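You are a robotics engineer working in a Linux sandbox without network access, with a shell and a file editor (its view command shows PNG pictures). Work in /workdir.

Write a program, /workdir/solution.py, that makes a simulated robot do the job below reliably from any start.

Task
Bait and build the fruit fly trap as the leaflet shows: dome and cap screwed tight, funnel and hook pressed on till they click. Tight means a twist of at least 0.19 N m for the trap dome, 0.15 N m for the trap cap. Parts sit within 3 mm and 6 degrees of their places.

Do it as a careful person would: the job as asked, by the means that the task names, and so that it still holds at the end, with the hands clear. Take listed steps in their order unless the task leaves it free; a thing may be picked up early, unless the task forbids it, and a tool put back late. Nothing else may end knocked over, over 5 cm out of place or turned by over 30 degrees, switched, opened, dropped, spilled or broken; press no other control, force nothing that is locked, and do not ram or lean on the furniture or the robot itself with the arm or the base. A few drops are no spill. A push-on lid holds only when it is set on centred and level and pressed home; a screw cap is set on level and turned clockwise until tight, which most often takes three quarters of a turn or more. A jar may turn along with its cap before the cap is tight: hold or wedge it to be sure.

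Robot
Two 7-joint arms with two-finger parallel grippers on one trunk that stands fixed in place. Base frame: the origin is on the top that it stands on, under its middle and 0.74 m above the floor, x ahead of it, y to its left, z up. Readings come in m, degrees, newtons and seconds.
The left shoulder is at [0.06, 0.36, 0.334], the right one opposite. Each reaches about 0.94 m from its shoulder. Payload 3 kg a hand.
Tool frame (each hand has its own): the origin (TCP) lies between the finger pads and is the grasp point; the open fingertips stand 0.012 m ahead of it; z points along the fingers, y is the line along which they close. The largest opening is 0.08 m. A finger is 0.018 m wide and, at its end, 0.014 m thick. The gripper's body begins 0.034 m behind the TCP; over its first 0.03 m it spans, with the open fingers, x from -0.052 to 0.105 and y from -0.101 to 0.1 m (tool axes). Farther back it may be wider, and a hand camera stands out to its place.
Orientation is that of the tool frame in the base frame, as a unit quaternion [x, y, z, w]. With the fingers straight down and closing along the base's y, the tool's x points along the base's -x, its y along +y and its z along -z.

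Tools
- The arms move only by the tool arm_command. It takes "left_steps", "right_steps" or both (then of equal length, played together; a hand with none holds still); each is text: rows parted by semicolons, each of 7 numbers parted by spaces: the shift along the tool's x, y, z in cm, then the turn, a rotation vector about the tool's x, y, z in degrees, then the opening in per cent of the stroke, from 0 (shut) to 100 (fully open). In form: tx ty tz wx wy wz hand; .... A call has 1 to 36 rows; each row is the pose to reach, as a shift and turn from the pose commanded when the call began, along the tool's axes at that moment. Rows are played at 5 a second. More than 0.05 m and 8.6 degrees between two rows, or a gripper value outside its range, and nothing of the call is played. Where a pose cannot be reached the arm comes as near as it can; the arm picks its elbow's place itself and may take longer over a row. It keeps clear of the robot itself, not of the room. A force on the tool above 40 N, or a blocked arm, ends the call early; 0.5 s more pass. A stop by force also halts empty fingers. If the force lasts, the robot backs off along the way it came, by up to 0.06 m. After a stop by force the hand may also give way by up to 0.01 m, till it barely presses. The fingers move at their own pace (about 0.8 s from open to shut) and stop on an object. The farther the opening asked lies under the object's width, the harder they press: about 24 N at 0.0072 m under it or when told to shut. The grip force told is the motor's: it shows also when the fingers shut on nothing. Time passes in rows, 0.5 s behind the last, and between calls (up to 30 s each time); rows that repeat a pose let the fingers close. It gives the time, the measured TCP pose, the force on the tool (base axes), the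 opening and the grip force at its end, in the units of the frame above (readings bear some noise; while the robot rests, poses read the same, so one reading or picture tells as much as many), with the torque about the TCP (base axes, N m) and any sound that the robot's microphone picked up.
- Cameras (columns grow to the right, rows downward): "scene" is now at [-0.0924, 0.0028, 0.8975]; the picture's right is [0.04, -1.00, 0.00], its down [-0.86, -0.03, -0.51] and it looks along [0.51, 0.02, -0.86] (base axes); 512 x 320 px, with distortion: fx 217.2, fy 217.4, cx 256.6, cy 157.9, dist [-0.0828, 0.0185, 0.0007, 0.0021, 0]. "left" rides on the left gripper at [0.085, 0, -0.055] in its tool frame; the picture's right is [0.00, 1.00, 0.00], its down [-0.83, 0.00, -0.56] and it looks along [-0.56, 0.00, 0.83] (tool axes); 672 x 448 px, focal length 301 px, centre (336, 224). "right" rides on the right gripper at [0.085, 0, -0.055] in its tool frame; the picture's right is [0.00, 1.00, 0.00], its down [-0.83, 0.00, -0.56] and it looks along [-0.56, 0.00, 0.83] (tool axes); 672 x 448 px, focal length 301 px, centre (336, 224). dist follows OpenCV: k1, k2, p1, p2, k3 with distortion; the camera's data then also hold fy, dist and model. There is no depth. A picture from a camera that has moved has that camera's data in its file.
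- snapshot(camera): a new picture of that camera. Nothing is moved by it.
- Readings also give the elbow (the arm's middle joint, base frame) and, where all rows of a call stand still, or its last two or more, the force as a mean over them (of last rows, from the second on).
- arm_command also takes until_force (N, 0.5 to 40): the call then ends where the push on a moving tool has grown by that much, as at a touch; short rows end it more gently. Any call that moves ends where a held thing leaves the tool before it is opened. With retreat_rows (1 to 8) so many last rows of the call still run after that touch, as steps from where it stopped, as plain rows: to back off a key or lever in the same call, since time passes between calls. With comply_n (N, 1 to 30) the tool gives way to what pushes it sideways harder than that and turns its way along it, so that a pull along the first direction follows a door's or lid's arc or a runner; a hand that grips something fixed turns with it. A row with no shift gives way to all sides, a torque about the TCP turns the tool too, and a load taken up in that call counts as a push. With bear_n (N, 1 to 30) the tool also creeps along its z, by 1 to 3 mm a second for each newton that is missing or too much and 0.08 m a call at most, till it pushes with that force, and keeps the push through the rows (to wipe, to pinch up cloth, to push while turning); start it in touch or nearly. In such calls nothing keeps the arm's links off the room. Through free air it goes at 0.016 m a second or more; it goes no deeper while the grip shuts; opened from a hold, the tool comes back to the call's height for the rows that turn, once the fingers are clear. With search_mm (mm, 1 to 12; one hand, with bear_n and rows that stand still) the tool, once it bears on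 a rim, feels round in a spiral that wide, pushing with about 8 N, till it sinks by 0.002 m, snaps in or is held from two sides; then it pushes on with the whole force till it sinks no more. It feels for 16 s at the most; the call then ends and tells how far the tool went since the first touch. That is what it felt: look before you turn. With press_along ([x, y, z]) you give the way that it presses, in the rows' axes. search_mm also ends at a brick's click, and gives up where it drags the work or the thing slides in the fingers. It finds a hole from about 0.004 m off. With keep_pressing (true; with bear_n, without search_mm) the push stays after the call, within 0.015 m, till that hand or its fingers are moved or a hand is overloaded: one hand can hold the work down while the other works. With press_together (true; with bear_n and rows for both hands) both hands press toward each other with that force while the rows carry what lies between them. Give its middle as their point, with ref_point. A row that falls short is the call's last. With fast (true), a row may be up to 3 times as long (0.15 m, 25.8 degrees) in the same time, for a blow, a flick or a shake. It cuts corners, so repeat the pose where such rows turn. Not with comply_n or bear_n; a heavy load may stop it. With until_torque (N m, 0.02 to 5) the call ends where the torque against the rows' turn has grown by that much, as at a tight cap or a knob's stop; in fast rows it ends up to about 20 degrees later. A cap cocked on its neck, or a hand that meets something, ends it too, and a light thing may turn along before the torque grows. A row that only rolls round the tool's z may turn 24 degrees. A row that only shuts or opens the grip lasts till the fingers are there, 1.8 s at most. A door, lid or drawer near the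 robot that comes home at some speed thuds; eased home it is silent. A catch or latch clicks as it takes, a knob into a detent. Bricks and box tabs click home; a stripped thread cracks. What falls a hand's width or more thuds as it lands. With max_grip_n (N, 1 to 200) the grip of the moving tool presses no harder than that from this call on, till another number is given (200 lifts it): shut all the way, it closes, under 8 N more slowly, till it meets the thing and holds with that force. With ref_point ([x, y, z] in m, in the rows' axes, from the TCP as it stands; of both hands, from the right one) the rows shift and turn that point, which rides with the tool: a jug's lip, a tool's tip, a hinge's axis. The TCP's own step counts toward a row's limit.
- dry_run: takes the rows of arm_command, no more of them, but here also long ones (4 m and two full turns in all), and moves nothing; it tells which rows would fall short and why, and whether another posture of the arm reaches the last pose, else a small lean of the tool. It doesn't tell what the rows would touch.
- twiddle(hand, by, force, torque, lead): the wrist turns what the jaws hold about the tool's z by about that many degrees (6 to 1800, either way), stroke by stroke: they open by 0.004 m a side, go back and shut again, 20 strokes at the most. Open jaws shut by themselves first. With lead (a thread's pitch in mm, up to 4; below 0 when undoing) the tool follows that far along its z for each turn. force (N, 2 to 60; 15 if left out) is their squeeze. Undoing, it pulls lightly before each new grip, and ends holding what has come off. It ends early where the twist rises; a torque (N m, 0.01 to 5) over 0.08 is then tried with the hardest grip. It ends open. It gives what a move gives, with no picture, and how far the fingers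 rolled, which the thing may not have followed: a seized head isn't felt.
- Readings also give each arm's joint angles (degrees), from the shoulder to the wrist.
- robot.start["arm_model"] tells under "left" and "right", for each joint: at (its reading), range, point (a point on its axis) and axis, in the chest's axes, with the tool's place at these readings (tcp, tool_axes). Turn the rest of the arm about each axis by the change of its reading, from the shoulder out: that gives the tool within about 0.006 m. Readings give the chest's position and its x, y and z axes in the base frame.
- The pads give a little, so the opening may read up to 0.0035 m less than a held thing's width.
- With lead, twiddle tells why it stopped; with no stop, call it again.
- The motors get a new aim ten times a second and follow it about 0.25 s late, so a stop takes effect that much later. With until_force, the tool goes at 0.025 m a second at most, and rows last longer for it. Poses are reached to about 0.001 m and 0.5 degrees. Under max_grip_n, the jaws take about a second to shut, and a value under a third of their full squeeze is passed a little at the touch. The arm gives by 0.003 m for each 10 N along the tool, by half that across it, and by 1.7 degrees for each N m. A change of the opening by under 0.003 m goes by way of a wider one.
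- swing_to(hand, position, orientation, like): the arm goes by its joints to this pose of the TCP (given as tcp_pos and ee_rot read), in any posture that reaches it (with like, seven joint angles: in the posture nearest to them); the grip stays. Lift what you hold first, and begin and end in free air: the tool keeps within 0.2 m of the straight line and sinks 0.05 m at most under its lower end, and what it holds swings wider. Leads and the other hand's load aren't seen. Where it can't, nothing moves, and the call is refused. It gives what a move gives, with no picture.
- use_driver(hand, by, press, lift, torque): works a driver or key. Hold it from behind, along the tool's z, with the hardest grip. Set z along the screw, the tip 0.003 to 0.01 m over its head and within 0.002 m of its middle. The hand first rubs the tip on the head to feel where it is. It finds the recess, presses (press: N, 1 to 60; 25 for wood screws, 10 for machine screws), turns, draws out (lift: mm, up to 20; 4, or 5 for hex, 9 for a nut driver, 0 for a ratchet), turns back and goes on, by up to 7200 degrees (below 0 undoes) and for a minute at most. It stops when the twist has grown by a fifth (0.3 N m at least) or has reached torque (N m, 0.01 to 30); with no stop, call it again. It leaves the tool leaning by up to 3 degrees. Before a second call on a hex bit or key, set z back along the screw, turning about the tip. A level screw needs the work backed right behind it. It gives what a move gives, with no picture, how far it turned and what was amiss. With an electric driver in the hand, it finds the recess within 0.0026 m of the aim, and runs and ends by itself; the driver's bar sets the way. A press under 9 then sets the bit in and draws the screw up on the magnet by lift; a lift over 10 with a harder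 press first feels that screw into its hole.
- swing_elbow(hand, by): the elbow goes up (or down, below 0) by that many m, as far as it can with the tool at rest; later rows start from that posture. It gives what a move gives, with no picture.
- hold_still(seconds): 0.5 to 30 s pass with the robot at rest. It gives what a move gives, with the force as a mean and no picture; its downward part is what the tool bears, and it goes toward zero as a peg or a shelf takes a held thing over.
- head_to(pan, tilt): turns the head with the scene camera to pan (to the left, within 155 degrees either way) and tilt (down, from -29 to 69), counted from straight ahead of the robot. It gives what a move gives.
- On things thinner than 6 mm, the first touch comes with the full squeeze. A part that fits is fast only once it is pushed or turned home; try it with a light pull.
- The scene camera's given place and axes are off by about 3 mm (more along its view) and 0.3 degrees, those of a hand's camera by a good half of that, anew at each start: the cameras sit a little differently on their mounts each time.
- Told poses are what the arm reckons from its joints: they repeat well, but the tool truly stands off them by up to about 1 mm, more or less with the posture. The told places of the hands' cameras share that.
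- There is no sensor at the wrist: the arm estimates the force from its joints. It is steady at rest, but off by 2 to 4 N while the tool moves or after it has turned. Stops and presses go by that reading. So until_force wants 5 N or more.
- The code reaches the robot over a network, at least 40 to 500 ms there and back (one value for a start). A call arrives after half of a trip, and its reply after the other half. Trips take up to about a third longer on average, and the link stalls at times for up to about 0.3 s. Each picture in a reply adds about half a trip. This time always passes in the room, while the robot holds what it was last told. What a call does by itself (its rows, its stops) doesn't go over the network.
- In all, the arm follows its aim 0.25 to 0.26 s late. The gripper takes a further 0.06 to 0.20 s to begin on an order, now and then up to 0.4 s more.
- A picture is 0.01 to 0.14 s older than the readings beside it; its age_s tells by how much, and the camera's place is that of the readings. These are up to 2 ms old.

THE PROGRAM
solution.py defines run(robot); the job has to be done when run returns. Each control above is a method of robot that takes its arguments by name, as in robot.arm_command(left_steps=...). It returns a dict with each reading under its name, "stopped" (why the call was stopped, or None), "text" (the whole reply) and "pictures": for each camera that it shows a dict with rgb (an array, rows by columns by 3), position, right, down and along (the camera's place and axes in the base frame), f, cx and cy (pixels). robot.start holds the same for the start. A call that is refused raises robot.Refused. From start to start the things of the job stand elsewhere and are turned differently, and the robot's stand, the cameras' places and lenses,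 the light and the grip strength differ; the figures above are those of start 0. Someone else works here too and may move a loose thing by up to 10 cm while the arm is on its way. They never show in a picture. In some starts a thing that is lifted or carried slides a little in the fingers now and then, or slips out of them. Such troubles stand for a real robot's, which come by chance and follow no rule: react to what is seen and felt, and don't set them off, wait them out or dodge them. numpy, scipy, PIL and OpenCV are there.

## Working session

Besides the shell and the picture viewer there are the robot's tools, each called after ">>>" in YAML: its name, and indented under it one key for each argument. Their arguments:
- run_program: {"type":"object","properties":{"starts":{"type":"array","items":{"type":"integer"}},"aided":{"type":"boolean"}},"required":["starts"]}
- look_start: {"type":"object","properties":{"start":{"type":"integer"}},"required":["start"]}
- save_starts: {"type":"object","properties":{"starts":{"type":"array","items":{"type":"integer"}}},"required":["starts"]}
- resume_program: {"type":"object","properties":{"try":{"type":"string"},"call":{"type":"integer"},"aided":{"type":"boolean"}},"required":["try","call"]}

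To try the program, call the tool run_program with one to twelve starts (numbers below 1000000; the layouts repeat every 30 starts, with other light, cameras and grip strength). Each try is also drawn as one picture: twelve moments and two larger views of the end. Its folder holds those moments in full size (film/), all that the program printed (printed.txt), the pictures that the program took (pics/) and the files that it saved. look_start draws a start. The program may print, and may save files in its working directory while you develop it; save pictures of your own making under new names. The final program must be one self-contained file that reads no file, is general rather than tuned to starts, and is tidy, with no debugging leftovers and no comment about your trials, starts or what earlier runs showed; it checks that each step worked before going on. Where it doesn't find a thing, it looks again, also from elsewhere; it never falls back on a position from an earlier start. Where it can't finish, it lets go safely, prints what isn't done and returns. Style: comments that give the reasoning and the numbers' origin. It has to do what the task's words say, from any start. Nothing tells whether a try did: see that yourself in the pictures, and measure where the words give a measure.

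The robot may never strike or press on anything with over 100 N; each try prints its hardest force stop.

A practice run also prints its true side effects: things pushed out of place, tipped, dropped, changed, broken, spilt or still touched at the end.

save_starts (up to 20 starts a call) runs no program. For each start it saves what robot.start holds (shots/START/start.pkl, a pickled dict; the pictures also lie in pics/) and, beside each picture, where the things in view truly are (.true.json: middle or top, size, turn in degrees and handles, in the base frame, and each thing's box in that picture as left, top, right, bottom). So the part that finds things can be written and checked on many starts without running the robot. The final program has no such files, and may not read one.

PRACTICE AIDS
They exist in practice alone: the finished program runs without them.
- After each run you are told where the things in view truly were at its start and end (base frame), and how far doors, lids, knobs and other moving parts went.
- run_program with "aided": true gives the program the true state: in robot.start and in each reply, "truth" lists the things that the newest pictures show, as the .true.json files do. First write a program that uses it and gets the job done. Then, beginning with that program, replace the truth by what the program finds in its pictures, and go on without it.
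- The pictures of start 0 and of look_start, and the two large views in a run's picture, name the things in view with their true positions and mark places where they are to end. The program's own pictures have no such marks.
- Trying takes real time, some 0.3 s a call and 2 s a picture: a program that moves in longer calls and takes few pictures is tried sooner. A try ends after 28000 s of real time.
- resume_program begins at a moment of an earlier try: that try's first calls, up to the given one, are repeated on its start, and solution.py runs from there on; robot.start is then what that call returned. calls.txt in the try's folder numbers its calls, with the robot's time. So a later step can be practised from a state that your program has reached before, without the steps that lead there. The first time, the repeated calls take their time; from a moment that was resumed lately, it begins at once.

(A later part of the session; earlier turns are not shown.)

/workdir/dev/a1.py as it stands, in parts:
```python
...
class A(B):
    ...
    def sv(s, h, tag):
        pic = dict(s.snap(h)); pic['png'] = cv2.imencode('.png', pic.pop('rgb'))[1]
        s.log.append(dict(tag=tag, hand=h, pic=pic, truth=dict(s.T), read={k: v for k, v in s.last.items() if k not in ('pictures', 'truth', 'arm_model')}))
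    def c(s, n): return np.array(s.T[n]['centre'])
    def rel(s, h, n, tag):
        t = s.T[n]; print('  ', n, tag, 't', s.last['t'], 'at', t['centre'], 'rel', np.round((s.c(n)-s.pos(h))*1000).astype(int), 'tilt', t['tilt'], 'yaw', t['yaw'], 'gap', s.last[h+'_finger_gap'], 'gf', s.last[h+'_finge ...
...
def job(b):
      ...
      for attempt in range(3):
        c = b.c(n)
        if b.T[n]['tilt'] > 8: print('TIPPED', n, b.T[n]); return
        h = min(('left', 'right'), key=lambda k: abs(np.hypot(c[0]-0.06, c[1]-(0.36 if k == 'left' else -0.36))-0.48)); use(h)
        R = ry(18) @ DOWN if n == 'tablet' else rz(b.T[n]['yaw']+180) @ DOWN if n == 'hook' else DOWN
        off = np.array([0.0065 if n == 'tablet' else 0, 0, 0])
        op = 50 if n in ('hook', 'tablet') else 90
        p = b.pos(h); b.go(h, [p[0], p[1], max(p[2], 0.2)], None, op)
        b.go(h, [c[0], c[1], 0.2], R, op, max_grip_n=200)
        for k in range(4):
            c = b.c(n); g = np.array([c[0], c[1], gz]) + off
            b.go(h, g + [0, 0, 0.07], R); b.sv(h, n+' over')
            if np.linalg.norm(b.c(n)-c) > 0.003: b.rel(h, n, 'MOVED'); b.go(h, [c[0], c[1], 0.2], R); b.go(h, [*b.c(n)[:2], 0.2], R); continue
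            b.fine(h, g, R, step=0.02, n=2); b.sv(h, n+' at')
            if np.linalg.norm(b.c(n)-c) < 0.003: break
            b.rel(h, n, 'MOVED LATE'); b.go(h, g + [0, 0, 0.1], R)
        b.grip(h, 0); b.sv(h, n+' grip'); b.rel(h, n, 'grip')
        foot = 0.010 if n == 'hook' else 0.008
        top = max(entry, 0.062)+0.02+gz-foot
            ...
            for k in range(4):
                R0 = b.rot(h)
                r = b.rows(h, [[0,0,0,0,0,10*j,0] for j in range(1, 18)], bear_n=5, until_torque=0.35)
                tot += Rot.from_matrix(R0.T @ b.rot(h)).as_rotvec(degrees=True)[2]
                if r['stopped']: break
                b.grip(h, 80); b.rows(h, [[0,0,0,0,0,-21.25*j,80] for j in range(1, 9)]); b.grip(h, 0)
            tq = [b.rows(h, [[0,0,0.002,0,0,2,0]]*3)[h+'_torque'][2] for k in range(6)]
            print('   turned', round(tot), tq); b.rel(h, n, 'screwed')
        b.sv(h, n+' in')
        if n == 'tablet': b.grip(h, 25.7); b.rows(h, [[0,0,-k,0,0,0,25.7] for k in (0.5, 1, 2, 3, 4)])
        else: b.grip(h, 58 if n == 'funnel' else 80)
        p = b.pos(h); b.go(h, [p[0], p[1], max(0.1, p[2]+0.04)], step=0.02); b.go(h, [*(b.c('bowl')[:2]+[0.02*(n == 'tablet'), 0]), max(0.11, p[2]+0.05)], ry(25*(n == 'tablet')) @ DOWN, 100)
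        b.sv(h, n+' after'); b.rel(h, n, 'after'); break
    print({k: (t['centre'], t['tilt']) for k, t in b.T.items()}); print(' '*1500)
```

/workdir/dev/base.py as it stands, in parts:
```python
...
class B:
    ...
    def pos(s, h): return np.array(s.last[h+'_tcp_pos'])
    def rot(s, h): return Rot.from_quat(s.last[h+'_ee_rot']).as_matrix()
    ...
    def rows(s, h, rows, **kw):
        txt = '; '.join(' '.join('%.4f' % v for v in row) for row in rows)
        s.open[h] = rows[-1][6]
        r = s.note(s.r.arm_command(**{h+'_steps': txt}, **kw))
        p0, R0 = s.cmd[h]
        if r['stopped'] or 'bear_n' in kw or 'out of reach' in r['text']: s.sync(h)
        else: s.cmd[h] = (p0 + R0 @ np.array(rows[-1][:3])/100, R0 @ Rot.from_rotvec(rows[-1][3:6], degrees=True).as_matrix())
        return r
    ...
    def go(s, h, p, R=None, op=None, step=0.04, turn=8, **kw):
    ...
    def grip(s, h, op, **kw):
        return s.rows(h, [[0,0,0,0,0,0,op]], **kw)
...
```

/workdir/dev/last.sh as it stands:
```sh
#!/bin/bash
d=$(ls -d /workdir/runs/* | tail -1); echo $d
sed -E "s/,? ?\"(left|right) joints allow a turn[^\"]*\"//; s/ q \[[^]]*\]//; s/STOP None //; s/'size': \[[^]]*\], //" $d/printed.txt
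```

```bash
cd /workdir; dev/last.sh | cut -c1-250 | grep -v -E ' (lift|lifted) '
```

```text
/workdir/runs/011_start1
   funnel grip t 56.7 at [0.305, 0.199, 0.027] rel [ 0 -1  4] tilt 0 yaw -90.0 gap 0.0402 gf 44.6 
   funnel carried t 61.5 at [0.345, 0.04, 0.101] rel [0 0 4] tilt 0 yaw -90.0 gap 0.0402 gf 44.8 
   funnel near t 64.5 at [0.345, 0.039, 0.061] rel [ 0 -1  3] tilt 0 yaw -90.0 gap 0.0401 gf 44.7 
      ! 68.1 ['heard: snap']
   funnel down t 68.1 at [0.344, 0.039, 0.044] rel [-1 -1  3] tilt 0 yaw -90.0 gap 0.0401 gf 44.4 
   funnel after t 72.2 at [0.344, 0.04, 0.044] rel [  0   0 -66] tilt 0 yaw -90.0 gap 0.08 gf 0.1 
   tablet grip t 90.1 at [0.405, 0.199, 0.017] rel [ -6  -1 -14] tilt 1 yaw -90.0 gap 0.0163 gf 45.1 
   tablet carried t 94.9 at [0.308, 0.039, 0.091] rel [ -6  -1 -14] tilt 1 yaw -90.0 gap 0.0158 gf 44.9 
   tablet near t 98.1 at [0.309, 0.04, 0.043] rel [ -5   0 -14] tilt 1 yaw -90.0 gap 0.0158 gf 45.1 
   tablet down t 101.1 at [0.308, 0.039, 0.024] rel [ -6  -1 -14] tilt 1 yaw -90.0 gap 0.0158 gf 45.1 
   tablet after t 106.9 at [0.308, 0.039, 0.021] rel [ -56   -1 -105] tilt 0 yaw -90.0 gap 0.0798 gf 0.1 
   dome grip t 116.3 at [0.385, 0.33, 0.052] rel [  1   0 -35] tilt 0 yaw -90.0 gap 0.0376 gf 45.3 
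   dome carried t 121.8 at [0.344, 0.04, 0.126] rel [  0   0 -35] tilt 0 yaw -90.0 gap 0.0376 gf 45.2 
   dome near t 125.8 at [0.344, 0.04, 0.11] rel [  1   0 -35] tilt 0 yaw -50.0 gap 0.0376 gf 45.5 
   dome down t 128.6 at [0.344, 0.04, 0.098] rel [  0   1 -34] tilt 0 yaw -50.0 gap 0.0376 gf 45.1 
   turned 266 [0.36, 0.5, 0.45, 0.53, 0.6, 0.98]
   dome screwed t 148.4 at [0.345, 0.039, 0.094] rel [  0  -1 -35] tilt 0 yaw 39.0 gap 0.0364 gf 44.6 
   dome after t 153.8 at [0.345, 0.04, 0.094] rel [  1   0 -85] tilt 0 yaw 39.0 gap 0.08 gf 0.0 
   basket grip t 162.8 at [0.305, -0.11, 0.033] rel [  0   0 -28] tilt 0 yaw -90.0 gap 0.0286 gf 45.0 
   basket carried t 167.8 at [0.345, 0.04, 0.183] rel [  0   0 -27] tilt 1 yaw -90.0 gap 0.0286 gf 44.6 
   basket near t 170.8 at [0.345, 0.04, 0.167] rel [  0   0 -28] tilt 1 yaw -90.0 gap 0.0286 gf 45.0 
   basket down t 176.0 at [0.344, 0.039, 0.126] rel [  0  -1 -27] tilt 1 yaw -90.0 gap 0.0286 gf 45.5 
   basket after t 180.3 at [0.344, 0.04, 0.125] rel [ -1   0 -78] tilt 0 yaw -90.0 gap 0.0794 gf 0.0 
   stick grip t 197.4 at [0.405, -0.111, 0.031] rel [  0   0 -24] tilt 2 yaw -90.0 gap 0.0197 gf 44.8 
   stick carried t 202.5 at [0.345, 0.04, 0.193] rel [ -1  -1 -24] tilt 1 yaw -90.0 gap 0.0197 gf 45.1 
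   stick near t 205.5 at [0.345, 0.04, 0.177] rel [  0   0 -25] tilt 1 yaw -90.0 gap 0.0197 gf 44.9 
   stick down t 210.5 at [0.345, 0.04, 0.139] rel [  0   0 -24] tilt 1 yaw -90.0 gap 0.0197 gf 45.0 
   stick after t 215.0 at [0.346, 0.04, 0.127] rel [  1   0 -86] tilt 0 yaw -90.0 gap 0.0796 gf 0.1 
   cap grip t 235.9 at [0.325, -0.21, 0.027] rel [1 0 0] tilt 0 yaw -90.0 gap 0.0443 gf 45.0 
   cap carried t 241.4 at [0.345, 0.04, 0.189] rel [1 0 0] tilt 0 yaw -90.0 gap 0.0443 gf 44.8 
   cap near t 245.4 at [0.345, 0.04, 0.173] rel [ 0  0 -1] tilt 0 yaw -50.0 gap 0.0443 gf 44.9 
   cap down t 249.0 at [0.345, 0.04, 0.151] rel [1 1 0] tilt 0 yaw -50.0 gap 0.0443 gf 44.2 
   turned 249 [0.18, 0.17, 0.21, 0.16, 0.16, 0.08]
   cap screwed t 271.0 at [0.345, 0.04, 0.149] rel [0 0 1] tilt 0 yaw 49.0 gap 0.0437 gf 44.8 
   cap after t 275.8 at [0.345, 0.04, 0.149] rel [  0   0 -49] tilt 0 yaw 49.0 gap 0.0797 gf 0.1 
   hook grip t 295.6 at [0.425, -0.23, 0.051] rel [  0   0 -38] tilt 0 yaw -90.0 gap 0.0048 gf 44.9 
   hook carried t 301.5 at [0.345, 0.041, 0.226] rel [  1   1 -38] tilt 0 yaw -90.0 gap 0.0048 gf 44.9 
   hook near t 304.5 at [0.345, 0.04, 0.211] rel [  0   0 -38] tilt 0 yaw -90.0 gap 0.0048 gf 45.2 
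      ! 307.8 ['heard: snap']
   hook down t 307.8 at [0.345, 0.04, 0.199] rel [  0   0 -38] tilt 0 yaw -90.0 gap 0.0048 gf 44.6 
   hook after t 313.7 at [0.345, 0.04, 0.199] rel [  0   0 -88] tilt 0 yaw -90.0 gap 0.08 gf 0.1 
{'tablet': ([0.309, 0.04, 0.021], 0), 'basket': ([0.345, 0.04, 0.125], 0), 'stick': ([0.346, 0.04, 0.127], 0), 'funnel': ([0.345, 0.04, 0.044], 0), 'dome': ([0.345, 0.04, 0.094], 0), 'cap': ([0.345, 0.04, 0.149], 0), 'hook': ([0.345, 0.04, 0.199], 0)
                                                                                                                                                                                                                                                          
```

```bash
cd /workdir && python3 - <<'EOF'
s=open('dev/a1.py').read()
a=s.index("            for k in range(4):\n                R0 = b.rot(h)"); e=s.index("        b.sv(h, n+' in')")
s=s[:a]+"""            for k in range(8):
                R0 = b.rot(h)
                r = b.rows(h, [[0,0,0,0,0,10*j,0] for j in range(1, 17)], bear_n=5, until_torque=0.4)
                tot += Rot.from_matrix(R0.T @ b.rot(h)).as_rotvec(degrees=True)[2]
                rs = [b.rows(h, [[0,0,0.002,0,0,2,0]]*3) for k in range(6)]; tq = [x[h+'_torque'][2] for x in rs]; tot += 12
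                print('   turned', round(tot), bool(r['stopped']), tq, b.last[h+'_wrist_force'], b.pos(h)[2], b.c(n), b.T[n]['yaw'])
                if np.mean(tq[2:]) > 0.3: break
                b.grip(h, 80); b.go(h, b.cmd[h][0], R); b.grip(h, 0)
            b.rel(h, n, 'screwed')
"""+s[e:]
s=s.replace("max_grip_n=200","max_grip_n=15 if n == 'tablet' else 30")
open('dev/a1.py','w').write(s)
EOF
cat dev/base.py dev/a1.py > solution.py
```

```text
(no output)
```

>>> run_program:
  starts: [2,3,4,5,6,7,8,9]
  aided: true

```text
start 2: the program ran to its end; ended at 298 s after 232 calls; force stops 0; side effects: none; picture: runs/012_start2/film.png
truly, at the start (base frame, m): lure basket middle [0.305, -0.11, 0.033], turned -90.0 degrees; lure stick middle [0.405, -0.11, 0.031], turned -90.0 degrees; entry funnel middle [0.305, 0.2, 0.026], turned -90.0 degrees; trap dome middle [0.385, 0.33, 0.052], turned -90.0 degrees; trap cap middle [0.325, -0.21, 0.027], turned -90.0 degrees; hanging hook middle [0.425, -0.23, 0.051], turned -90.0 degrees; fly trap leaflet middle [0.639, 0.041, 0.133], turned -89.0 degrees; orange t-shirt middle [0.643, 0.674, 0.05], its own corners (two of the hem, then the upper outer ends) [[0.74, 0.632, 0.006], [0.709, 0.65, 0.005], [0.74, 0.714, 0.034], [0.739, 0.7, 0.008]], the middle of its top edge [0.587, 0.695, 0.085], 12% lying open; laundry tub middle [0.639, 0.68, 0.04], turned -90.0 degrees; trap bowl middle [0.345, 0.04, 0.033], turned -90.0 degrees; fly trap board middle [0.345, 0.04, 0.01], turned -90.0 degrees
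truly, at the end (base frame, m): yeast tablet middle [0.309, 0.041, 0.021], turned -90.0 degrees; lure basket middle [0.345, 0.041, 0.125], turned -89.0 degrees; entry funnel middle [0.345, 0.041, 0.044], turned -91.0 degrees; trap dome middle [0.345, 0.041, 0.094], turned 46.0 degrees; trap cap middle [0.345, 0.041, 0.15], turned 127.0 degrees; hanging hook middle [0.345, 0.041, 0.2], turned -90.0 degrees; trap bowl middle [0.345, 0.041, 0.033], turned -90.0 degrees; fly trap board middle [0.345, 0.04, 0.01], turned -90.0 degrees; folded orange t-shirt middle [0.343, 0.658, 0.029], turned -89.0 degrees; folded orange t-shirt middle [0.337, 0.663, 0.01], turned -91.0 degrees; fly trap leaflet middle [0.639, 0.041, 0.133], turned -89.0 degrees; orange t-shirt middle [0.643, 0.674, 0.05], its own corners (two of the hem, then the upper outer ends) [[0.74, 0.632, 0.006], [0.709, 0.65, 0.005], [0.74, 0.714, 0.034], [0.739, 0.7, 0.008]], the middle of its top edge [0.587, 0.695, 0.085], 12% lying open; laundry tub middle [0.639, 0.68, 0.04], turned -90.0 degrees
 -0.23, 0.052] rel [ -1  -1 -38] tilt 1 yaw -90.0 gap 0.0048 gf 38.8 
   hook lift t 281.7 at [0.425, -0.231, 0.077] rel [  0  -1 -38] tilt 0 yaw -90.0 gap 0.0048 gf 38.7 
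   hook lifted t 283.2 at [0.424, -0.231, 0.228] rel [ -1  -1 -38] tilt 0 yaw -90.0 gap 0.0048 gf 39.0 
   hook carried t 285.8 at [0.345, 0.041, 0.228] rel [ -1  -1 -38] tilt 0 yaw -90.0 gap 0.0048 gf 39.2 
   hook near t 288.5 at [0.345, 0.041, 0.212] rel [ -1   0 -38] tilt 1 yaw -90.0 gap 0.0048 gf 39.0 
      ! 291.7 ['heard: snap']
   hook down t 291.7 at [0.345, 0.041, 0.2] rel [ -1  -1 -38] tilt 0 yaw -90.0 gap 0.0048 gf 39.0 
   hook after t 297.4 at [0.345, 0.041, 0.2] rel [  0   1 -87] tilt 0 yaw -90.0 gap 0.08 gf 0.0 
{'basket': ([0.345, 0.041, 0.125], 0), 'stick': ([0.346, 0.041, 0.127], 0), 'funnel': ([0.345, 0.041, 0.044], 0), 'dome': ([0.345, 0.041, 0.094], 0), 'cap': ([0.345, 0.041, 0.15], 0), 'hook': ([0.345, 0.041, 0.2], 0), 'bowl': ([0.345, 0.041, 0.033], 0), 'tablet': ([0.309, 0.041, 0.021], 0)}

start 3: the program ran to its end; ended at 369 s after 254 calls; force stops 0; side effects: none; picture: runs/012_start3/film.png
truly, at the start (base frame, m): lure basket middle [0.305, -0.11, 0.033], turned -90.0 degrees; lure stick middle [0.405, -0.11, 0.031], turned -90.0 degrees; entry funnel middle [0.305, 0.2, 0.026], turned -90.0 degrees; trap dome middle [0.385, 0.33, 0.052], turned -90.0 degrees; trap cap middle [0.325, -0.21, 0.027], turned -90.0 degrees; hanging hook middle [0.425, -0.23, 0.051], turned -90.0 degrees; fly trap leaflet middle [0.641, 0.025, 0.133], turned -91.0 degrees; trap bowl middle [0.345, 0.04, 0.033], turned -90.0 degrees; fly trap board middle [0.345, 0.04, 0.01], turned -90.0 degrees
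truly, at the end (base frame, m): yeast tablet middle [0.309, 0.04, 0.021], turned -92.0 degrees; lure basket middle [0.345, 0.04, 0.125], turned -108.0 degrees; entry funnel middle [0.345, 0.04, 0.044], turned -104.0 degrees; trap dome middle [0.345, 0.04, 0.094], turned 39.0 degrees; trap cap middle [0.345, 0.04, 0.147], turned -156.0 degrees; hanging hook middle [0.354, -0.123, 0.014], turned -32.0 degrees; trap bowl middle [0.345, 0.04, 0.033], turned -91.0 degrees; fly trap board middle [0.345, 0.04, 0.01], turned -90.0 degrees; fly trap leaflet middle [0.641, 0.025, 0.133], turned -91.0 degrees; folded orange t-shirt middle [0.343, 0.658, 0.029], turned -89.0 degrees; folded orange t-shirt middle [0.337, 0.663, 0.01], turned -91.0 degrees; orange t-shirt middle [0.643, 0.674, 0.05], its own corners (two of the hem, then the upper outer ends) [[0.74, 0.632, 0.006], [0.709, 0.65, 0.005], [0.74, 0.714, 0.034], [0.739, 0.7, 0.008]], the middle of its top edge [0.587, 0.695, 0.085], 12% lying open; laundry tub middle [0.639, 0.68, 0.04], turned -90.0 degrees
el [  0   1 -26] tilt 1 yaw -90.0 gap 0.0197 gf 28.0 
   stick carried t 227.7 at [0.345, 0.04, 0.192] rel [  0   0 -26] tilt 1 yaw -90.0 gap 0.0197 gf 28.2 
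   stick near t 230.8 at [0.346, 0.041, 0.176] rel [  1   1 -26] tilt 1 yaw -90.0 gap 0.0197 gf 28.2 
   stick down t 235.9 at [0.346, 0.041, 0.138] rel [  1   1 -26] tilt 1 yaw -90.0 gap 0.0197 gf 28.2 
   stick after t 240.3 at [0.346, 0.041, 0.127] rel [  1   1 -86] tilt 0 yaw -90.0 gap 0.0799 gf 0.0 
   cap MOVED t 256.6 at [0.284, -0.243, 0.027] rel [-42 -33 -73] tilt 0 yaw -92.0 gap 0.0721 gf 0.0 
   cap grip t 266.8 at [0.278, -0.249, 0.028] rel [-1 -1 -1] tilt 0 yaw -92.0 gap 0.0445 gf 29.5 
   cap lift t 268.5 at [0.278, -0.249, 0.053] rel [-1 -1 -1] tilt 0 yaw -92.0 gap 0.0445 gf 29.3 
   cap lifted t 270.1 at [0.278, -0.248, 0.189] rel [-1 -1 -1] tilt 0 yaw -92.0 gap 0.0445 gf 29.5 
   cap carried t 272.8 at [0.344, 0.04, 0.188] rel [-1 -1 -2] tilt 0 yaw -106.0 gap 0.0435 gf 27.0 
   cap near t 275.1 at [0.345, 0.039, 0.173] rel [ 0 -1 -2] tilt 0 yaw -66.0 gap 0.0435 gf 26.9 
   cap down t 278.6 at [0.345, 0.04, 0.151] rel [ 0  0 -2] tilt 0 yaw -66.0 gap 0.0435 gf 26.6 
   turned 172 False [0.06, 0.09, 0.09, 0.16, 0.18, 0.14] [-0.2, -1.0, 0.9] 0.1512 [0.345 0.04  0.15 ] 122.0
   turned 344 False [0.17, 0.05, 0.09, 0.01, 0.12, 0.15] [1.0, -0.8, 5.7] 0.1496 [0.345 0.04  0.148] -50.0
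   turned 463 True [0.24, 0.37, 0.43, 0.43, 0.38, 0.45] [1.1, -0.4, 2.5] 0.1476 [0.345 0.04  0.147] -156.0
   cap screwed t 330.2 at [0.345, 0.04, 0.147] rel [ 0  0 -1] tilt 0 yaw -156.0 gap 0.0435 gf 24.9 
   cap after t 336.1 at [0.345, 0.04, 0.147] rel [  0   0 -51] tilt 0 yaw -156.0 gap 0.0796 gf 0.0 
   hook grip t 356.2 at [0.425, -0.23, 0.051] rel [  1  -1 -38] tilt 1 yaw -90.0 gap 0.0048 gf 37.1 
   hook lift t 358.7 at [0.424, -0.229, 0.076] rel [  0   0 -38] tilt 1 yaw -90.0 gap 0.0048 gf 37.2 
   hook lifted t 360.2 at [0.423, -0.23, 0.227] rel [  0   0 -38] tilt 1 yaw -90.0 gap 0.0048 gf 37.2 
      ! 362.9 ['heard: thud', 'stopped in row 8 (right hand): the held thing left the tool; the commanded pose is now the measured one']
   hook carried t 362.9 at [0.354, -0.123, 0.014] rel [  -1 -124 -251] tilt 95 yaw -32.0 gap 0.0 gf 13.7 
   hook LOST t 368.2 at [0.354, -0.123, 0.014] rel [ -47 -123 -236] tilt 95 yaw -32.0 gap 0.0799 gf 0.1 
TIPPED hook {'name': 'hanging hook', 'centre': [0.354, -0.123, 0.014], 'size': [0.041, 0.014, 0.083], 'yaw': -32.0, 'tilt': 95, 'foot_top_z': [0.003, 0.025], 't': 368.2}

start 4: the program ran to its end; ended at 309 s after 240 calls; force stops 0; side effects: none; picture: runs/012_start4/film.png
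truly, at the start (base frame, m): lure basket middle [0.305, -0.11, 0.033], turned -90.0 degrees; lure stick middle [0.405, -0.11, 0.031], turned -90.0 degrees; entry funnel middle [0.305, 0.2, 0.026], turned -90.0 degrees; trap dome middle [0.385, 0.33, 0.052], turned -90.0 degrees; trap cap middle [0.325, -0.21, 0.027], turned -90.0 degrees; hanging hook middle [0.425, -0.23, 0.051], turned -90.0 degrees; fly trap leaflet middle [0.641, 0.029, 0.133], turned -89.0 degrees; trap bowl middle [0.345, 0.04, 0.033], turned -90.0 degrees; fly trap board middle [0.345, 0.04, 0.01], turned -90.0 degrees
truly, at the end (base frame, m): yeast tablet middle [0.31, 0.04, 0.021], turned -90.0 degrees; lure basket middle [0.346, 0.04, 0.126], turned -93.0 degrees; entry funnel middle [0.345, 0.04, 0.044], turned -103.0 degrees; trap dome middle [0.345, 0.04, 0.095], turned 143.0 degrees; trap cap middle [0.345, 0.04, 0.15], turned 14.0 degrees; hanging hook middle [0.345, 0.04, 0.2], turned -90.0 degrees; trap bowl middle [0.345, 0.04, 0.033], turned -90.0 degrees; fly trap board middle [0.345, 0.04, 0.01], turned -90.0 degrees; folded orange t-shirt middle [0.343, 0.658, 0.029], turned -89.0 degrees; folded orange t-shirt middle [0.337, 0.663, 0.01], turned -91.0 degrees; fly trap leaflet middle [0.641, 0.029, 0.133], turned -89.0 degrees; orange t-shirt middle [0.643, 0.674, 0.05], its own corners (two of the hem, then the upper outer ends) [[0.74, 0.632, 0.006], [0.709, 0.65, 0.005], [0.74, 0.714, 0.034], [0.739, 0.7, 0.008]], the middle of its top edge [0.587, 0.695, 0.085], 12% lying open; laundry tub middle [0.639, 0.68, 0.04], turned -90.0 degrees
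p t 292.4 at [0.425, -0.23, 0.051] rel [ -1  -1 -39] tilt 1 yaw -90.0 gap 0.005 gf 26.8 
   hook lift t 293.8 at [0.425, -0.23, 0.076] rel [  0  -1 -39] tilt 1 yaw -90.0 gap 0.005 gf 26.7 
   hook lifted t 295.2 at [0.425, -0.23, 0.227] rel [  0  -1 -39] tilt 1 yaw -90.0 gap 0.005 gf 26.9 
   hook carried t 297.7 at [0.345, 0.04, 0.227] rel [  0  -1 -39] tilt 1 yaw -90.0 gap 0.005 gf 26.6 
   hook near t 300.3 at [0.345, 0.039, 0.212] rel [  0  -1 -39] tilt 1 yaw -90.0 gap 0.005 gf 26.2 
      ! 303.3 ['heard: snap']
   hook down t 303.3 at [0.346, 0.04, 0.2] rel [  1  -1 -39] tilt 0 yaw -90.0 gap 0.005 gf 26.7 
   hook after t 308.9 at [0.345, 0.04, 0.2] rel [ -1   1 -88] tilt 0 yaw -90.0 gap 0.08 gf 0.1 
{'basket': ([0.346, 0.04, 0.126], 0), 'stick': ([0.347, 0.04, 0.128], 0), 'funnel': ([0.345, 0.04, 0.044], 0), 'dome': ([0.345, 0.04, 0.095], 0), 'cap': ([0.345, 0.04, 0.15], 0), 'hook': ([0.345, 0.04, 0.2], 0), 'bowl': ([0.345, 0.04, 0.033], 0), 'tablet': ([0.31, 0.04, 0.021], 0)}

start 5: the program ran to its end; ended at 378 s after 263 calls; force stops 0; side effects: none; picture: runs/012_start5/film.png
truly, at the start (base frame, m): lure basket middle [0.305, -0.11, 0.033], turned -90.0 degrees; lure stick middle [0.405, -0.11, 0.031], turned -90.0 degrees; entry funnel middle [0.305, 0.2, 0.026], turned -90.0 degrees; trap dome middle [0.385, 0.33, 0.052], turned -90.0 degrees; trap cap middle [0.325, -0.21, 0.027], turned -90.0 degrees; hanging hook middle [0.425, -0.23, 0.051], turned -90.0 degrees; fly trap leaflet middle [0.64, 0.02, 0.133], turned -89.0 degrees; trap bowl middle [0.345, 0.04, 0.033], turned -90.0 degrees
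truly, at the end (base frame, m): yeast tablet middle [0.309, 0.038, 0.021], turned -101.0 degrees; lure basket middle [0.345, 0.038, 0.125], turned -90.0 degrees; entry funnel middle [0.345, 0.039, 0.044], turned -91.0 degrees; trap dome middle [0.345, 0.039, 0.094], turned 40.0 degrees; trap cap middle [0.345, 0.039, 0.147], turned -140.0 degrees; hanging hook middle [0.345, 0.039, 0.197], turned -90.0 degrees; trap bowl middle [0.345, 0.039, 0.033], turned -91.0 degrees; fly trap board middle [0.345, 0.04, 0.01], turned -90.0 degrees; folded orange t-shirt middle [0.344, 0.658, 0.029], turned -89.0 degrees; folded orange t-shirt middle [0.338, 0.663, 0.01], turned -91.0 degrees; fly trap leaflet middle [0.64, 0.02, 0.133], turned -89.0 degrees; orange t-shirt middle [0.644, 0.674, 0.05], its own corners (two of the hem, then the upper outer ends) [[0.741, 0.631, 0.006], [0.709, 0.649, 0.005], [0.74, 0.714, 0.034], [0.739, 0.7, 0.008]], the middle of its top edge [0.587, 0.694, 0.085], 12% lying open; laundry tub middle [0.639, 0.68, 0.04], turned -90.0 degrees
 -0.23, 0.051] rel [  0   0 -38] tilt 0 yaw -90.0 gap 0.005 gf 27.4 
   hook lift t 359.8 at [0.425, -0.23, 0.077] rel [  1   0 -37] tilt 0 yaw -90.0 gap 0.005 gf 26.9 
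   hook lifted t 361.4 at [0.425, -0.231, 0.227] rel [  0   0 -39] tilt 0 yaw -90.0 gap 0.005 gf 26.8 
   hook carried t 364.3 at [0.344, 0.038, 0.228] rel [  1  -1 -37] tilt 0 yaw -90.0 gap 0.005 gf 26.7 
   hook near t 367.6 at [0.345, 0.038, 0.212] rel [  0  -1 -38] tilt 0 yaw -90.0 gap 0.005 gf 27.2 
      ! 371.3 ['heard: snap']
   hook down t 371.3 at [0.345, 0.039, 0.197] rel [  0   0 -38] tilt 0 yaw -90.0 gap 0.005 gf 26.8 
   hook after t 377.7 at [0.345, 0.039, 0.197] rel [  0   0 -88] tilt 0 yaw -90.0 gap 0.08 gf 0.0 
{'basket': ([0.345, 0.038, 0.125], 0), 'stick': ([0.344, 0.039, 0.127], 0), 'funnel': ([0.345, 0.039, 0.044], 0), 'dome': ([0.345, 0.039, 0.094], 0), 'cap': ([0.345, 0.039, 0.147], 0), 'hook': ([0.345, 0.039, 0.197], 0), 'bowl': ([0.345, 0.039, 0.033], 0), 'tablet': ([0.309, 0.038, 0.021], 0)}

start 6: the program ran to its end; ended at 391 s after 275 calls; force stops 0; side effects: none; picture: runs/012_start6/film.png
truly, at the start (base frame, m): lure basket middle [0.305, -0.11, 0.033], turned -90.0 degrees; lure stick middle [0.405, -0.11, 0.031], turned -90.0 degrees; entry funnel middle [0.305, 0.2, 0.026], turned -90.0 degrees; trap dome middle [0.385, 0.33, 0.052], turned -90.0 degrees; trap cap middle [0.325, -0.21, 0.027], turned -90.0 degrees; hanging hook middle [0.425, -0.23, 0.051], turned -90.0 degrees; fly trap leaflet middle [0.646, 0.028, 0.133], turned -90.0 degrees; orange t-shirt middle [0.644, 0.674, 0.05], its own corners (two of the hem, then the upper outer ends) [[0.741, 0.631, 0.006], [0.709, 0.649, 0.005], [0.74, 0.714, 0.034], [0.739, 0.7, 0.008]], the middle of its top edge [0.587, 0.694, 0.085], 12% lying open; trap bowl middle [0.345, 0.04, 0.033], turned -90.0 degrees; laundry tub middle [0.639,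 0.68, 0.04], turned -90.0 degrees
truly, at the end (base frame, m): yeast tablet middle [0.308, 0.042, 0.021], turned -80.0 degrees; lure basket middle [0.345, 0.041, 0.125], turned -90.0 degrees; entry funnel middle [0.345, 0.04, 0.044], turned -90.0 degrees; trap dome middle [0.345, 0.04, 0.094], turned 40.0 degrees; trap cap middle [0.345, 0.04, 0.147], turned -148.0 degrees; hanging hook middle [0.345, 0.04, 0.197], turned -90.0 degrees; trap bowl middle [0.345, 0.04, 0.033], turned -90.0 degrees; fly trap board middle [0.345, 0.04, 0.01], turned -90.0 degrees; folded orange t-shirt middle [0.344, 0.658, 0.029], turned -89.0 degrees; folded orange t-shirt middle [0.338, 0.663, 0.01], turned -91.0 degrees; fly trap leaflet middle [0.646, 0.028, 0.133], turned -90.0 degrees; orange t-shirt middle [0.644, 0.674, 0.05], its own corners (two of the hem, then the upper outer ends) [[0.741, 0.631, 0.006], [0.709, 0.649, 0.005], [0.74, 0.714, 0.034], [0.739, 0.7, 0.008]], the middle of its top edge [0.587, 0.694, 0.085], 12% lying open; laundry tub middle [0.639, 0.68, 0.04], turned -90.0 degrees
 -0.23, 0.051] rel [  0   0 -39] tilt 0 yaw -90.0 gap 0.0049 gf 26.7 
   hook lift t 372.4 at [0.424, -0.229, 0.076] rel [ -1   0 -39] tilt 0 yaw -90.0 gap 0.0049 gf 26.2 
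   hook lifted t 373.9 at [0.424, -0.229, 0.227] rel [  0   1 -38] tilt 0 yaw -90.0 gap 0.0049 gf 26.0 
   hook carried t 377.3 at [0.344, 0.04, 0.227] rel [  0   0 -38] tilt 0 yaw -90.0 gap 0.0049 gf 26.1 
   hook near t 380.4 at [0.345, 0.041, 0.212] rel [  0   1 -39] tilt 0 yaw -90.0 gap 0.0049 gf 26.1 
      ! 383.6 ['heard: snap']
   hook down t 383.6 at [0.345, 0.041, 0.197] rel [  0   0 -39] tilt 0 yaw -90.0 gap 0.0049 gf 25.8 
   hook after t 390.5 at [0.345, 0.04, 0.197] rel [  0   1 -89] tilt 0 yaw -90.0 gap 0.08 gf 0.1 
{'basket': ([0.345, 0.041, 0.125], 0), 'stick': ([0.346, 0.041, 0.127], 0), 'funnel': ([0.345, 0.04, 0.044], 0), 'dome': ([0.345, 0.04, 0.094], 0), 'cap': ([0.345, 0.04, 0.147], 0), 'hook': ([0.345, 0.04, 0.197], 0), 'bowl': ([0.345, 0.04, 0.033], 0), 'tablet': ([0.308, 0.042, 0.021], 0)}

start 7: the program ran to its end; ended at 336 s after 255 calls; force stops 1, the hardest at 40 N; side effects: none; picture: runs/012_start7/film.png
truly, at the start (base frame, m): lure basket middle [0.305, -0.11, 0.033], turned -90.0 degrees; lure stick middle [0.405, -0.11, 0.031], turned -90.0 degrees; entry funnel middle [0.305, 0.2, 0.026], turned -90.0 degrees; trap dome middle [0.385, 0.33, 0.052], turned -90.0 degrees; trap cap middle [0.325, -0.21, 0.027], turned -90.0 degrees; hanging hook middle [0.425, -0.23, 0.051], turned -90.0 degrees; fly trap leaflet middle [0.639, 0.03, 0.133], turned -89.0 degrees
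truly, at the end (base frame, m): yeast tablet middle [0.309, 0.038, 0.021], turned -76.0 degrees; lure basket middle [0.345, 0.04, 0.125], turned -90.0 degrees; entry funnel middle [0.345, 0.039, 0.044], turned -90.0 degrees; trap dome middle [0.345, 0.039, 0.094], turned 40.0 degrees; trap cap middle [0.345, 0.039, 0.147], turned -140.0 degrees; hanging hook middle [0.345, 0.039, 0.197], turned -90.0 degrees; trap bowl middle [0.345, 0.039, 0.033], turned -90.0 degrees; fly trap board middle [0.345, 0.04, 0.01], turned -90.0 degrees; folded orange t-shirt middle [0.343, 0.658, 0.029], turned -89.0 degrees; folded orange t-shirt middle [0.337, 0.663, 0.01], turned -91.0 degrees; fly trap leaflet middle [0.639, 0.03, 0.133], turned -89.0 degrees; orange t-shirt middle [0.643, 0.674, 0.05], its own corners (two of the hem, then the upper outer ends) [[0.74, 0.632, 0.006], [0.709, 0.65, 0.005], [0.74, 0.714, 0.034], [0.739, 0.7, 0.008]], the middle of its top edge [0.587, 0.695, 0.085], 12% lying open; laundry tub middle [0.639, 0.68, 0.04], turned -90.0 degrees
6 
      ! 324.9 ['stops so far: 1, the hardest at 40 N']
      ! 325.8 ['stops so far: 1, the hardest at 40 N']
      ! 326.6 ['stops so far: 1, the hardest at 40 N']
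   hook near t 326.6 at [0.346, 0.039, 0.212] rel [  1   0 -39] tilt 0 yaw -90.0 gap 0.0047 gf 34.9 
      ! 329.8 ['heard: snap', 'stops so far: 1, the hardest at 40 N']
   hook down t 329.8 at [0.345, 0.039, 0.197] rel [  0   0 -39] tilt 0 yaw -90.0 gap 0.0047 gf 34.8 
      ! 331.4 ['stops so far: 1, the hardest at 40 N']
      ! 332.6 ['stops so far: 1, the hardest at 40 N']
      ! 335.6 ['stops so far: 1, the hardest at 40 N']
   hook after t 335.6 at [0.345, 0.039, 0.197] rel [  0   0 -89] tilt 0 yaw -90.0 gap 0.0796 gf 0.0 
{'basket': ([0.345, 0.04, 0.125], 0), 'stick': ([0.346, 0.04, 0.127], 0), 'funnel': ([0.345, 0.039, 0.044], 0), 'dome': ([0.345, 0.039, 0.094], 0), 'cap': ([0.345, 0.039, 0.147], 0), 'hook': ([0.345, 0.039, 0.197], 0), 'bowl': ([0.345, 0.039, 0.033], 0), 'tablet': ([0.309, 0.038, 0.021], 0)}

start 8: the program ran to its end; ended at 330 s after 276 calls; force stops 6, the hardest at 59 N; side effects: none; picture: runs/012_start8/film.png
truly, at the start (base frame, m): yeast tablet middle [0.405, 0.2, 0.017], turned -90.0 degrees; lure basket middle [0.305, -0.11, 0.033], turned -90.0 degrees; lure stick middle [0.405, -0.11, 0.031], turned -90.0 degrees; entry funnel middle [0.305, 0.2, 0.026], turned -90.0 degrees; trap dome middle [0.385, 0.33, 0.052], turned -90.0 degrees; trap cap middle [0.325, -0.21, 0.027], turned -90.0 degrees; hanging hook middle [0.425, -0.23, 0.051], turned -90.0 degrees; fly trap leaflet middle [0.639, -0.022, 0.133], turned -91.0 degrees; trap bowl middle [0.345, 0.04, 0.033], turned -90.0 degrees; fly trap board middle [0.345, 0.04, 0.01], turned -90.0 degrees
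truly, at the end (base frame, m): yeast tablet middle [0.309, 0.039, 0.021], turned -90.0 degrees; lure basket middle [0.345, 0.038, 0.125], turned -90.0 degrees; entry funnel middle [0.36, 0.134, 0.026], turned -90.0 degrees; trap dome middle [0.345, 0.039, 0.094], turned 42.0 degrees; trap cap middle [0.345, 0.039, 0.15], turned -170.0 degrees; hanging hook middle [0.345, 0.039, 0.2], turned -90.0 degrees; trap bowl middle [0.345, 0.039, 0.033], turned -90.0 degrees; fly trap board middle [0.345, 0.04, 0.01], turned -90.0 degrees; folded orange t-shirt middle [0.344, 0.658, 0.029], turned -89.0 degrees; folded orange t-shirt middle [0.338, 0.663, 0.01], turned -91.0 degrees; fly trap leaflet middle [0.639, -0.022, 0.133], turned -91.0 degrees; orange t-shirt middle [0.644, 0.674, 0.05], its own corners (two of the hem, then the upper outer ends) [[0.741, 0.631, 0.006], [0.709, 0.649, 0.005], [0.74, 0.714, 0.034], [0.739, 0.7, 0.008]], the middle of its top edge [0.587, 0.694, 0.085], 12% lying open; laundry tub middle [0.639, 0.68, 0.04], turned -90.0 degrees
5 gf 26.2 
      ! 319.3 ['stops so far: 6, the hardest at 59 N']
      ! 320.1 ['stops so far: 6, the hardest at 59 N']
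      ! 321.0 ['stops so far: 6, the hardest at 59 N']
   hook near t 321.0 at [0.344, 0.039, 0.211] rel [ -1   0 -38] tilt 1 yaw -90.0 gap 0.005 gf 26.5 
      ! 323.9 ['heard: snap', 'stops so far: 6, the hardest at 59 N']
   hook down t 323.9 at [0.345, 0.039, 0.2] rel [  0  -1 -38] tilt 0 yaw -90.0 gap 0.005 gf 26.3 
      ! 325.6 ['stops so far: 6, the hardest at 59 N']
      ! 326.8 ['stops so far: 6, the hardest at 59 N']
      ! 329.9 ['stops so far: 6, the hardest at 59 N']
   hook after t 329.9 at [0.345, 0.039, 0.2] rel [  0   1 -88] tilt 0 yaw -90.0 gap 0.0797 gf 0.1 
{'tablet': ([0.309, 0.039, 0.021], 0), 'basket': ([0.345, 0.038, 0.125], 0), 'stick': ([0.345, 0.039, 0.127], 0), 'funnel': ([0.36, 0.134, 0.026], 0), 'dome': ([0.345, 0.039, 0.094], 0), 'cap': ([0.345, 0.039, 0.15], 0), 'hook': ([0.345, 0.039, 0.2], 0), 'bowl': ([0.345, 0.039, 0.033], 0)}

start 9: the program ran to its end; ended at 372 s after 253 calls; force stops 0; side effects: none; picture: runs/012_start9/film.png
truly, at the start (base frame, m): yeast tablet middle [0.405, 0.2, 0.017], turned -90.0 degrees; lure basket middle [0.305, -0.11, 0.033], turned -90.0 degrees; lure stick middle [0.405, -0.11, 0.031], turned -90.0 degrees; entry funnel middle [0.305, 0.2, 0.026], turned -90.0 degrees; trap dome middle [0.385, 0.33, 0.052], turned -90.0 degrees; trap cap middle [0.325, -0.21, 0.027], turned -90.0 degrees; hanging hook middle [0.425, -0.23, 0.051], turned -90.0 degrees; fly trap leaflet middle [0.648, 0.042, 0.133], turned -90.0 degrees; trap bowl middle [0.345, 0.04, 0.033], turned -90.0 degrees; fly trap board middle [0.345, 0.04, 0.01], turned -90.0 degrees; orange t-shirt middle [0.643, 0.674, 0.05], its own corners (two of the hem, then the upper outer ends) [[0.74,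 0.632, 0.006], [0.709, 0.65, 0.005], [0.74, 0.714, 0.034], [0.739, 0.7, 0.008]], the middle of its top edge [0.587, 0.695, 0.085], 12% lying open; folded orange t-shirt middle [0.343, 0.658, 0.029], turned -89.0 degrees; laundry tub middle [0.639, 0.68, 0.04], turned -90.0 degrees
truly, at the end (base frame, m): yeast tablet middle [0.309, 0.041, 0.021], turned -91.0 degrees; lure basket middle [0.345, 0.041, 0.125], turned 172.0 degrees; entry funnel middle [0.345, 0.04, 0.044], turned -90.0 degrees; trap dome middle [0.345, 0.04, 0.094], turned 39.0 degrees; trap cap middle [0.345, 0.04, 0.147], turned 86.0 degrees; hanging hook middle [0.345, 0.04, 0.197], turned -90.0 degrees; trap bowl middle [0.345, 0.04, 0.033], turned -90.0 degrees; fly trap board middle [0.345, 0.04, 0.01], turned -90.0 degrees; folded orange t-shirt middle [0.343, 0.658, 0.029], turned -89.0 degrees; folded orange t-shirt middle [0.337, 0.663, 0.01], turned -91.0 degrees; fly trap leaflet middle [0.648, 0.042, 0.133], turned -90.0 degrees; orange t-shirt middle [0.643, 0.674, 0.05], its own corners (two of the hem, then the upper outer ends) [[0.74, 0.632, 0.006], [0.709, 0.65, 0.005], [0.74, 0.714, 0.034], [0.739, 0.7, 0.008]], the middle of its top edge [0.587, 0.695, 0.085], 12% lying open; laundry tub middle [0.639, 0.68, 0.04], turned -90.0 degrees
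0.425, -0.23, 0.051] rel [  0   1 -37] tilt 0 yaw -90.0 gap 0.005 gf 25.7 
   hook lift t 352.3 at [0.425, -0.23, 0.076] rel [  0   1 -38] tilt 0 yaw -90.0 gap 0.005 gf 25.5 
   hook lifted t 353.8 at [0.425, -0.229, 0.227] rel [  0   1 -37] tilt 0 yaw -90.0 gap 0.005 gf 25.5 
   hook carried t 357.2 at [0.344, 0.04, 0.227] rel [  0   1 -37] tilt 0 yaw -90.0 gap 0.005 gf 25.9 
   hook near t 361.1 at [0.345, 0.041, 0.211] rel [  1   1 -38] tilt 0 yaw -90.0 gap 0.005 gf 25.4 
      ! 364.4 ['heard: snap']
   hook down t 364.4 at [0.345, 0.041, 0.197] rel [  0   1 -37] tilt 0 yaw -90.0 gap 0.005 gf 25.6 
   hook after t 371.1 at [0.345, 0.04, 0.197] rel [  0   1 -87] tilt 0 yaw -90.0 gap 0.0801 gf 0.1 
{'tablet': ([0.309, 0.041, 0.021], 0), 'basket': ([0.345, 0.041, 0.125], 0), 'stick': ([0.345, 0.04, 0.127], 0), 'funnel': ([0.345, 0.04, 0.044], 0), 'dome': ([0.345, 0.04, 0.094], 0), 'cap': ([0.345, 0.04, 0.147], 0), 'hook': ([0.345, 0.04, 0.197], 0), 'bowl': ([0.345, 0.04, 0.033], 0)}
```

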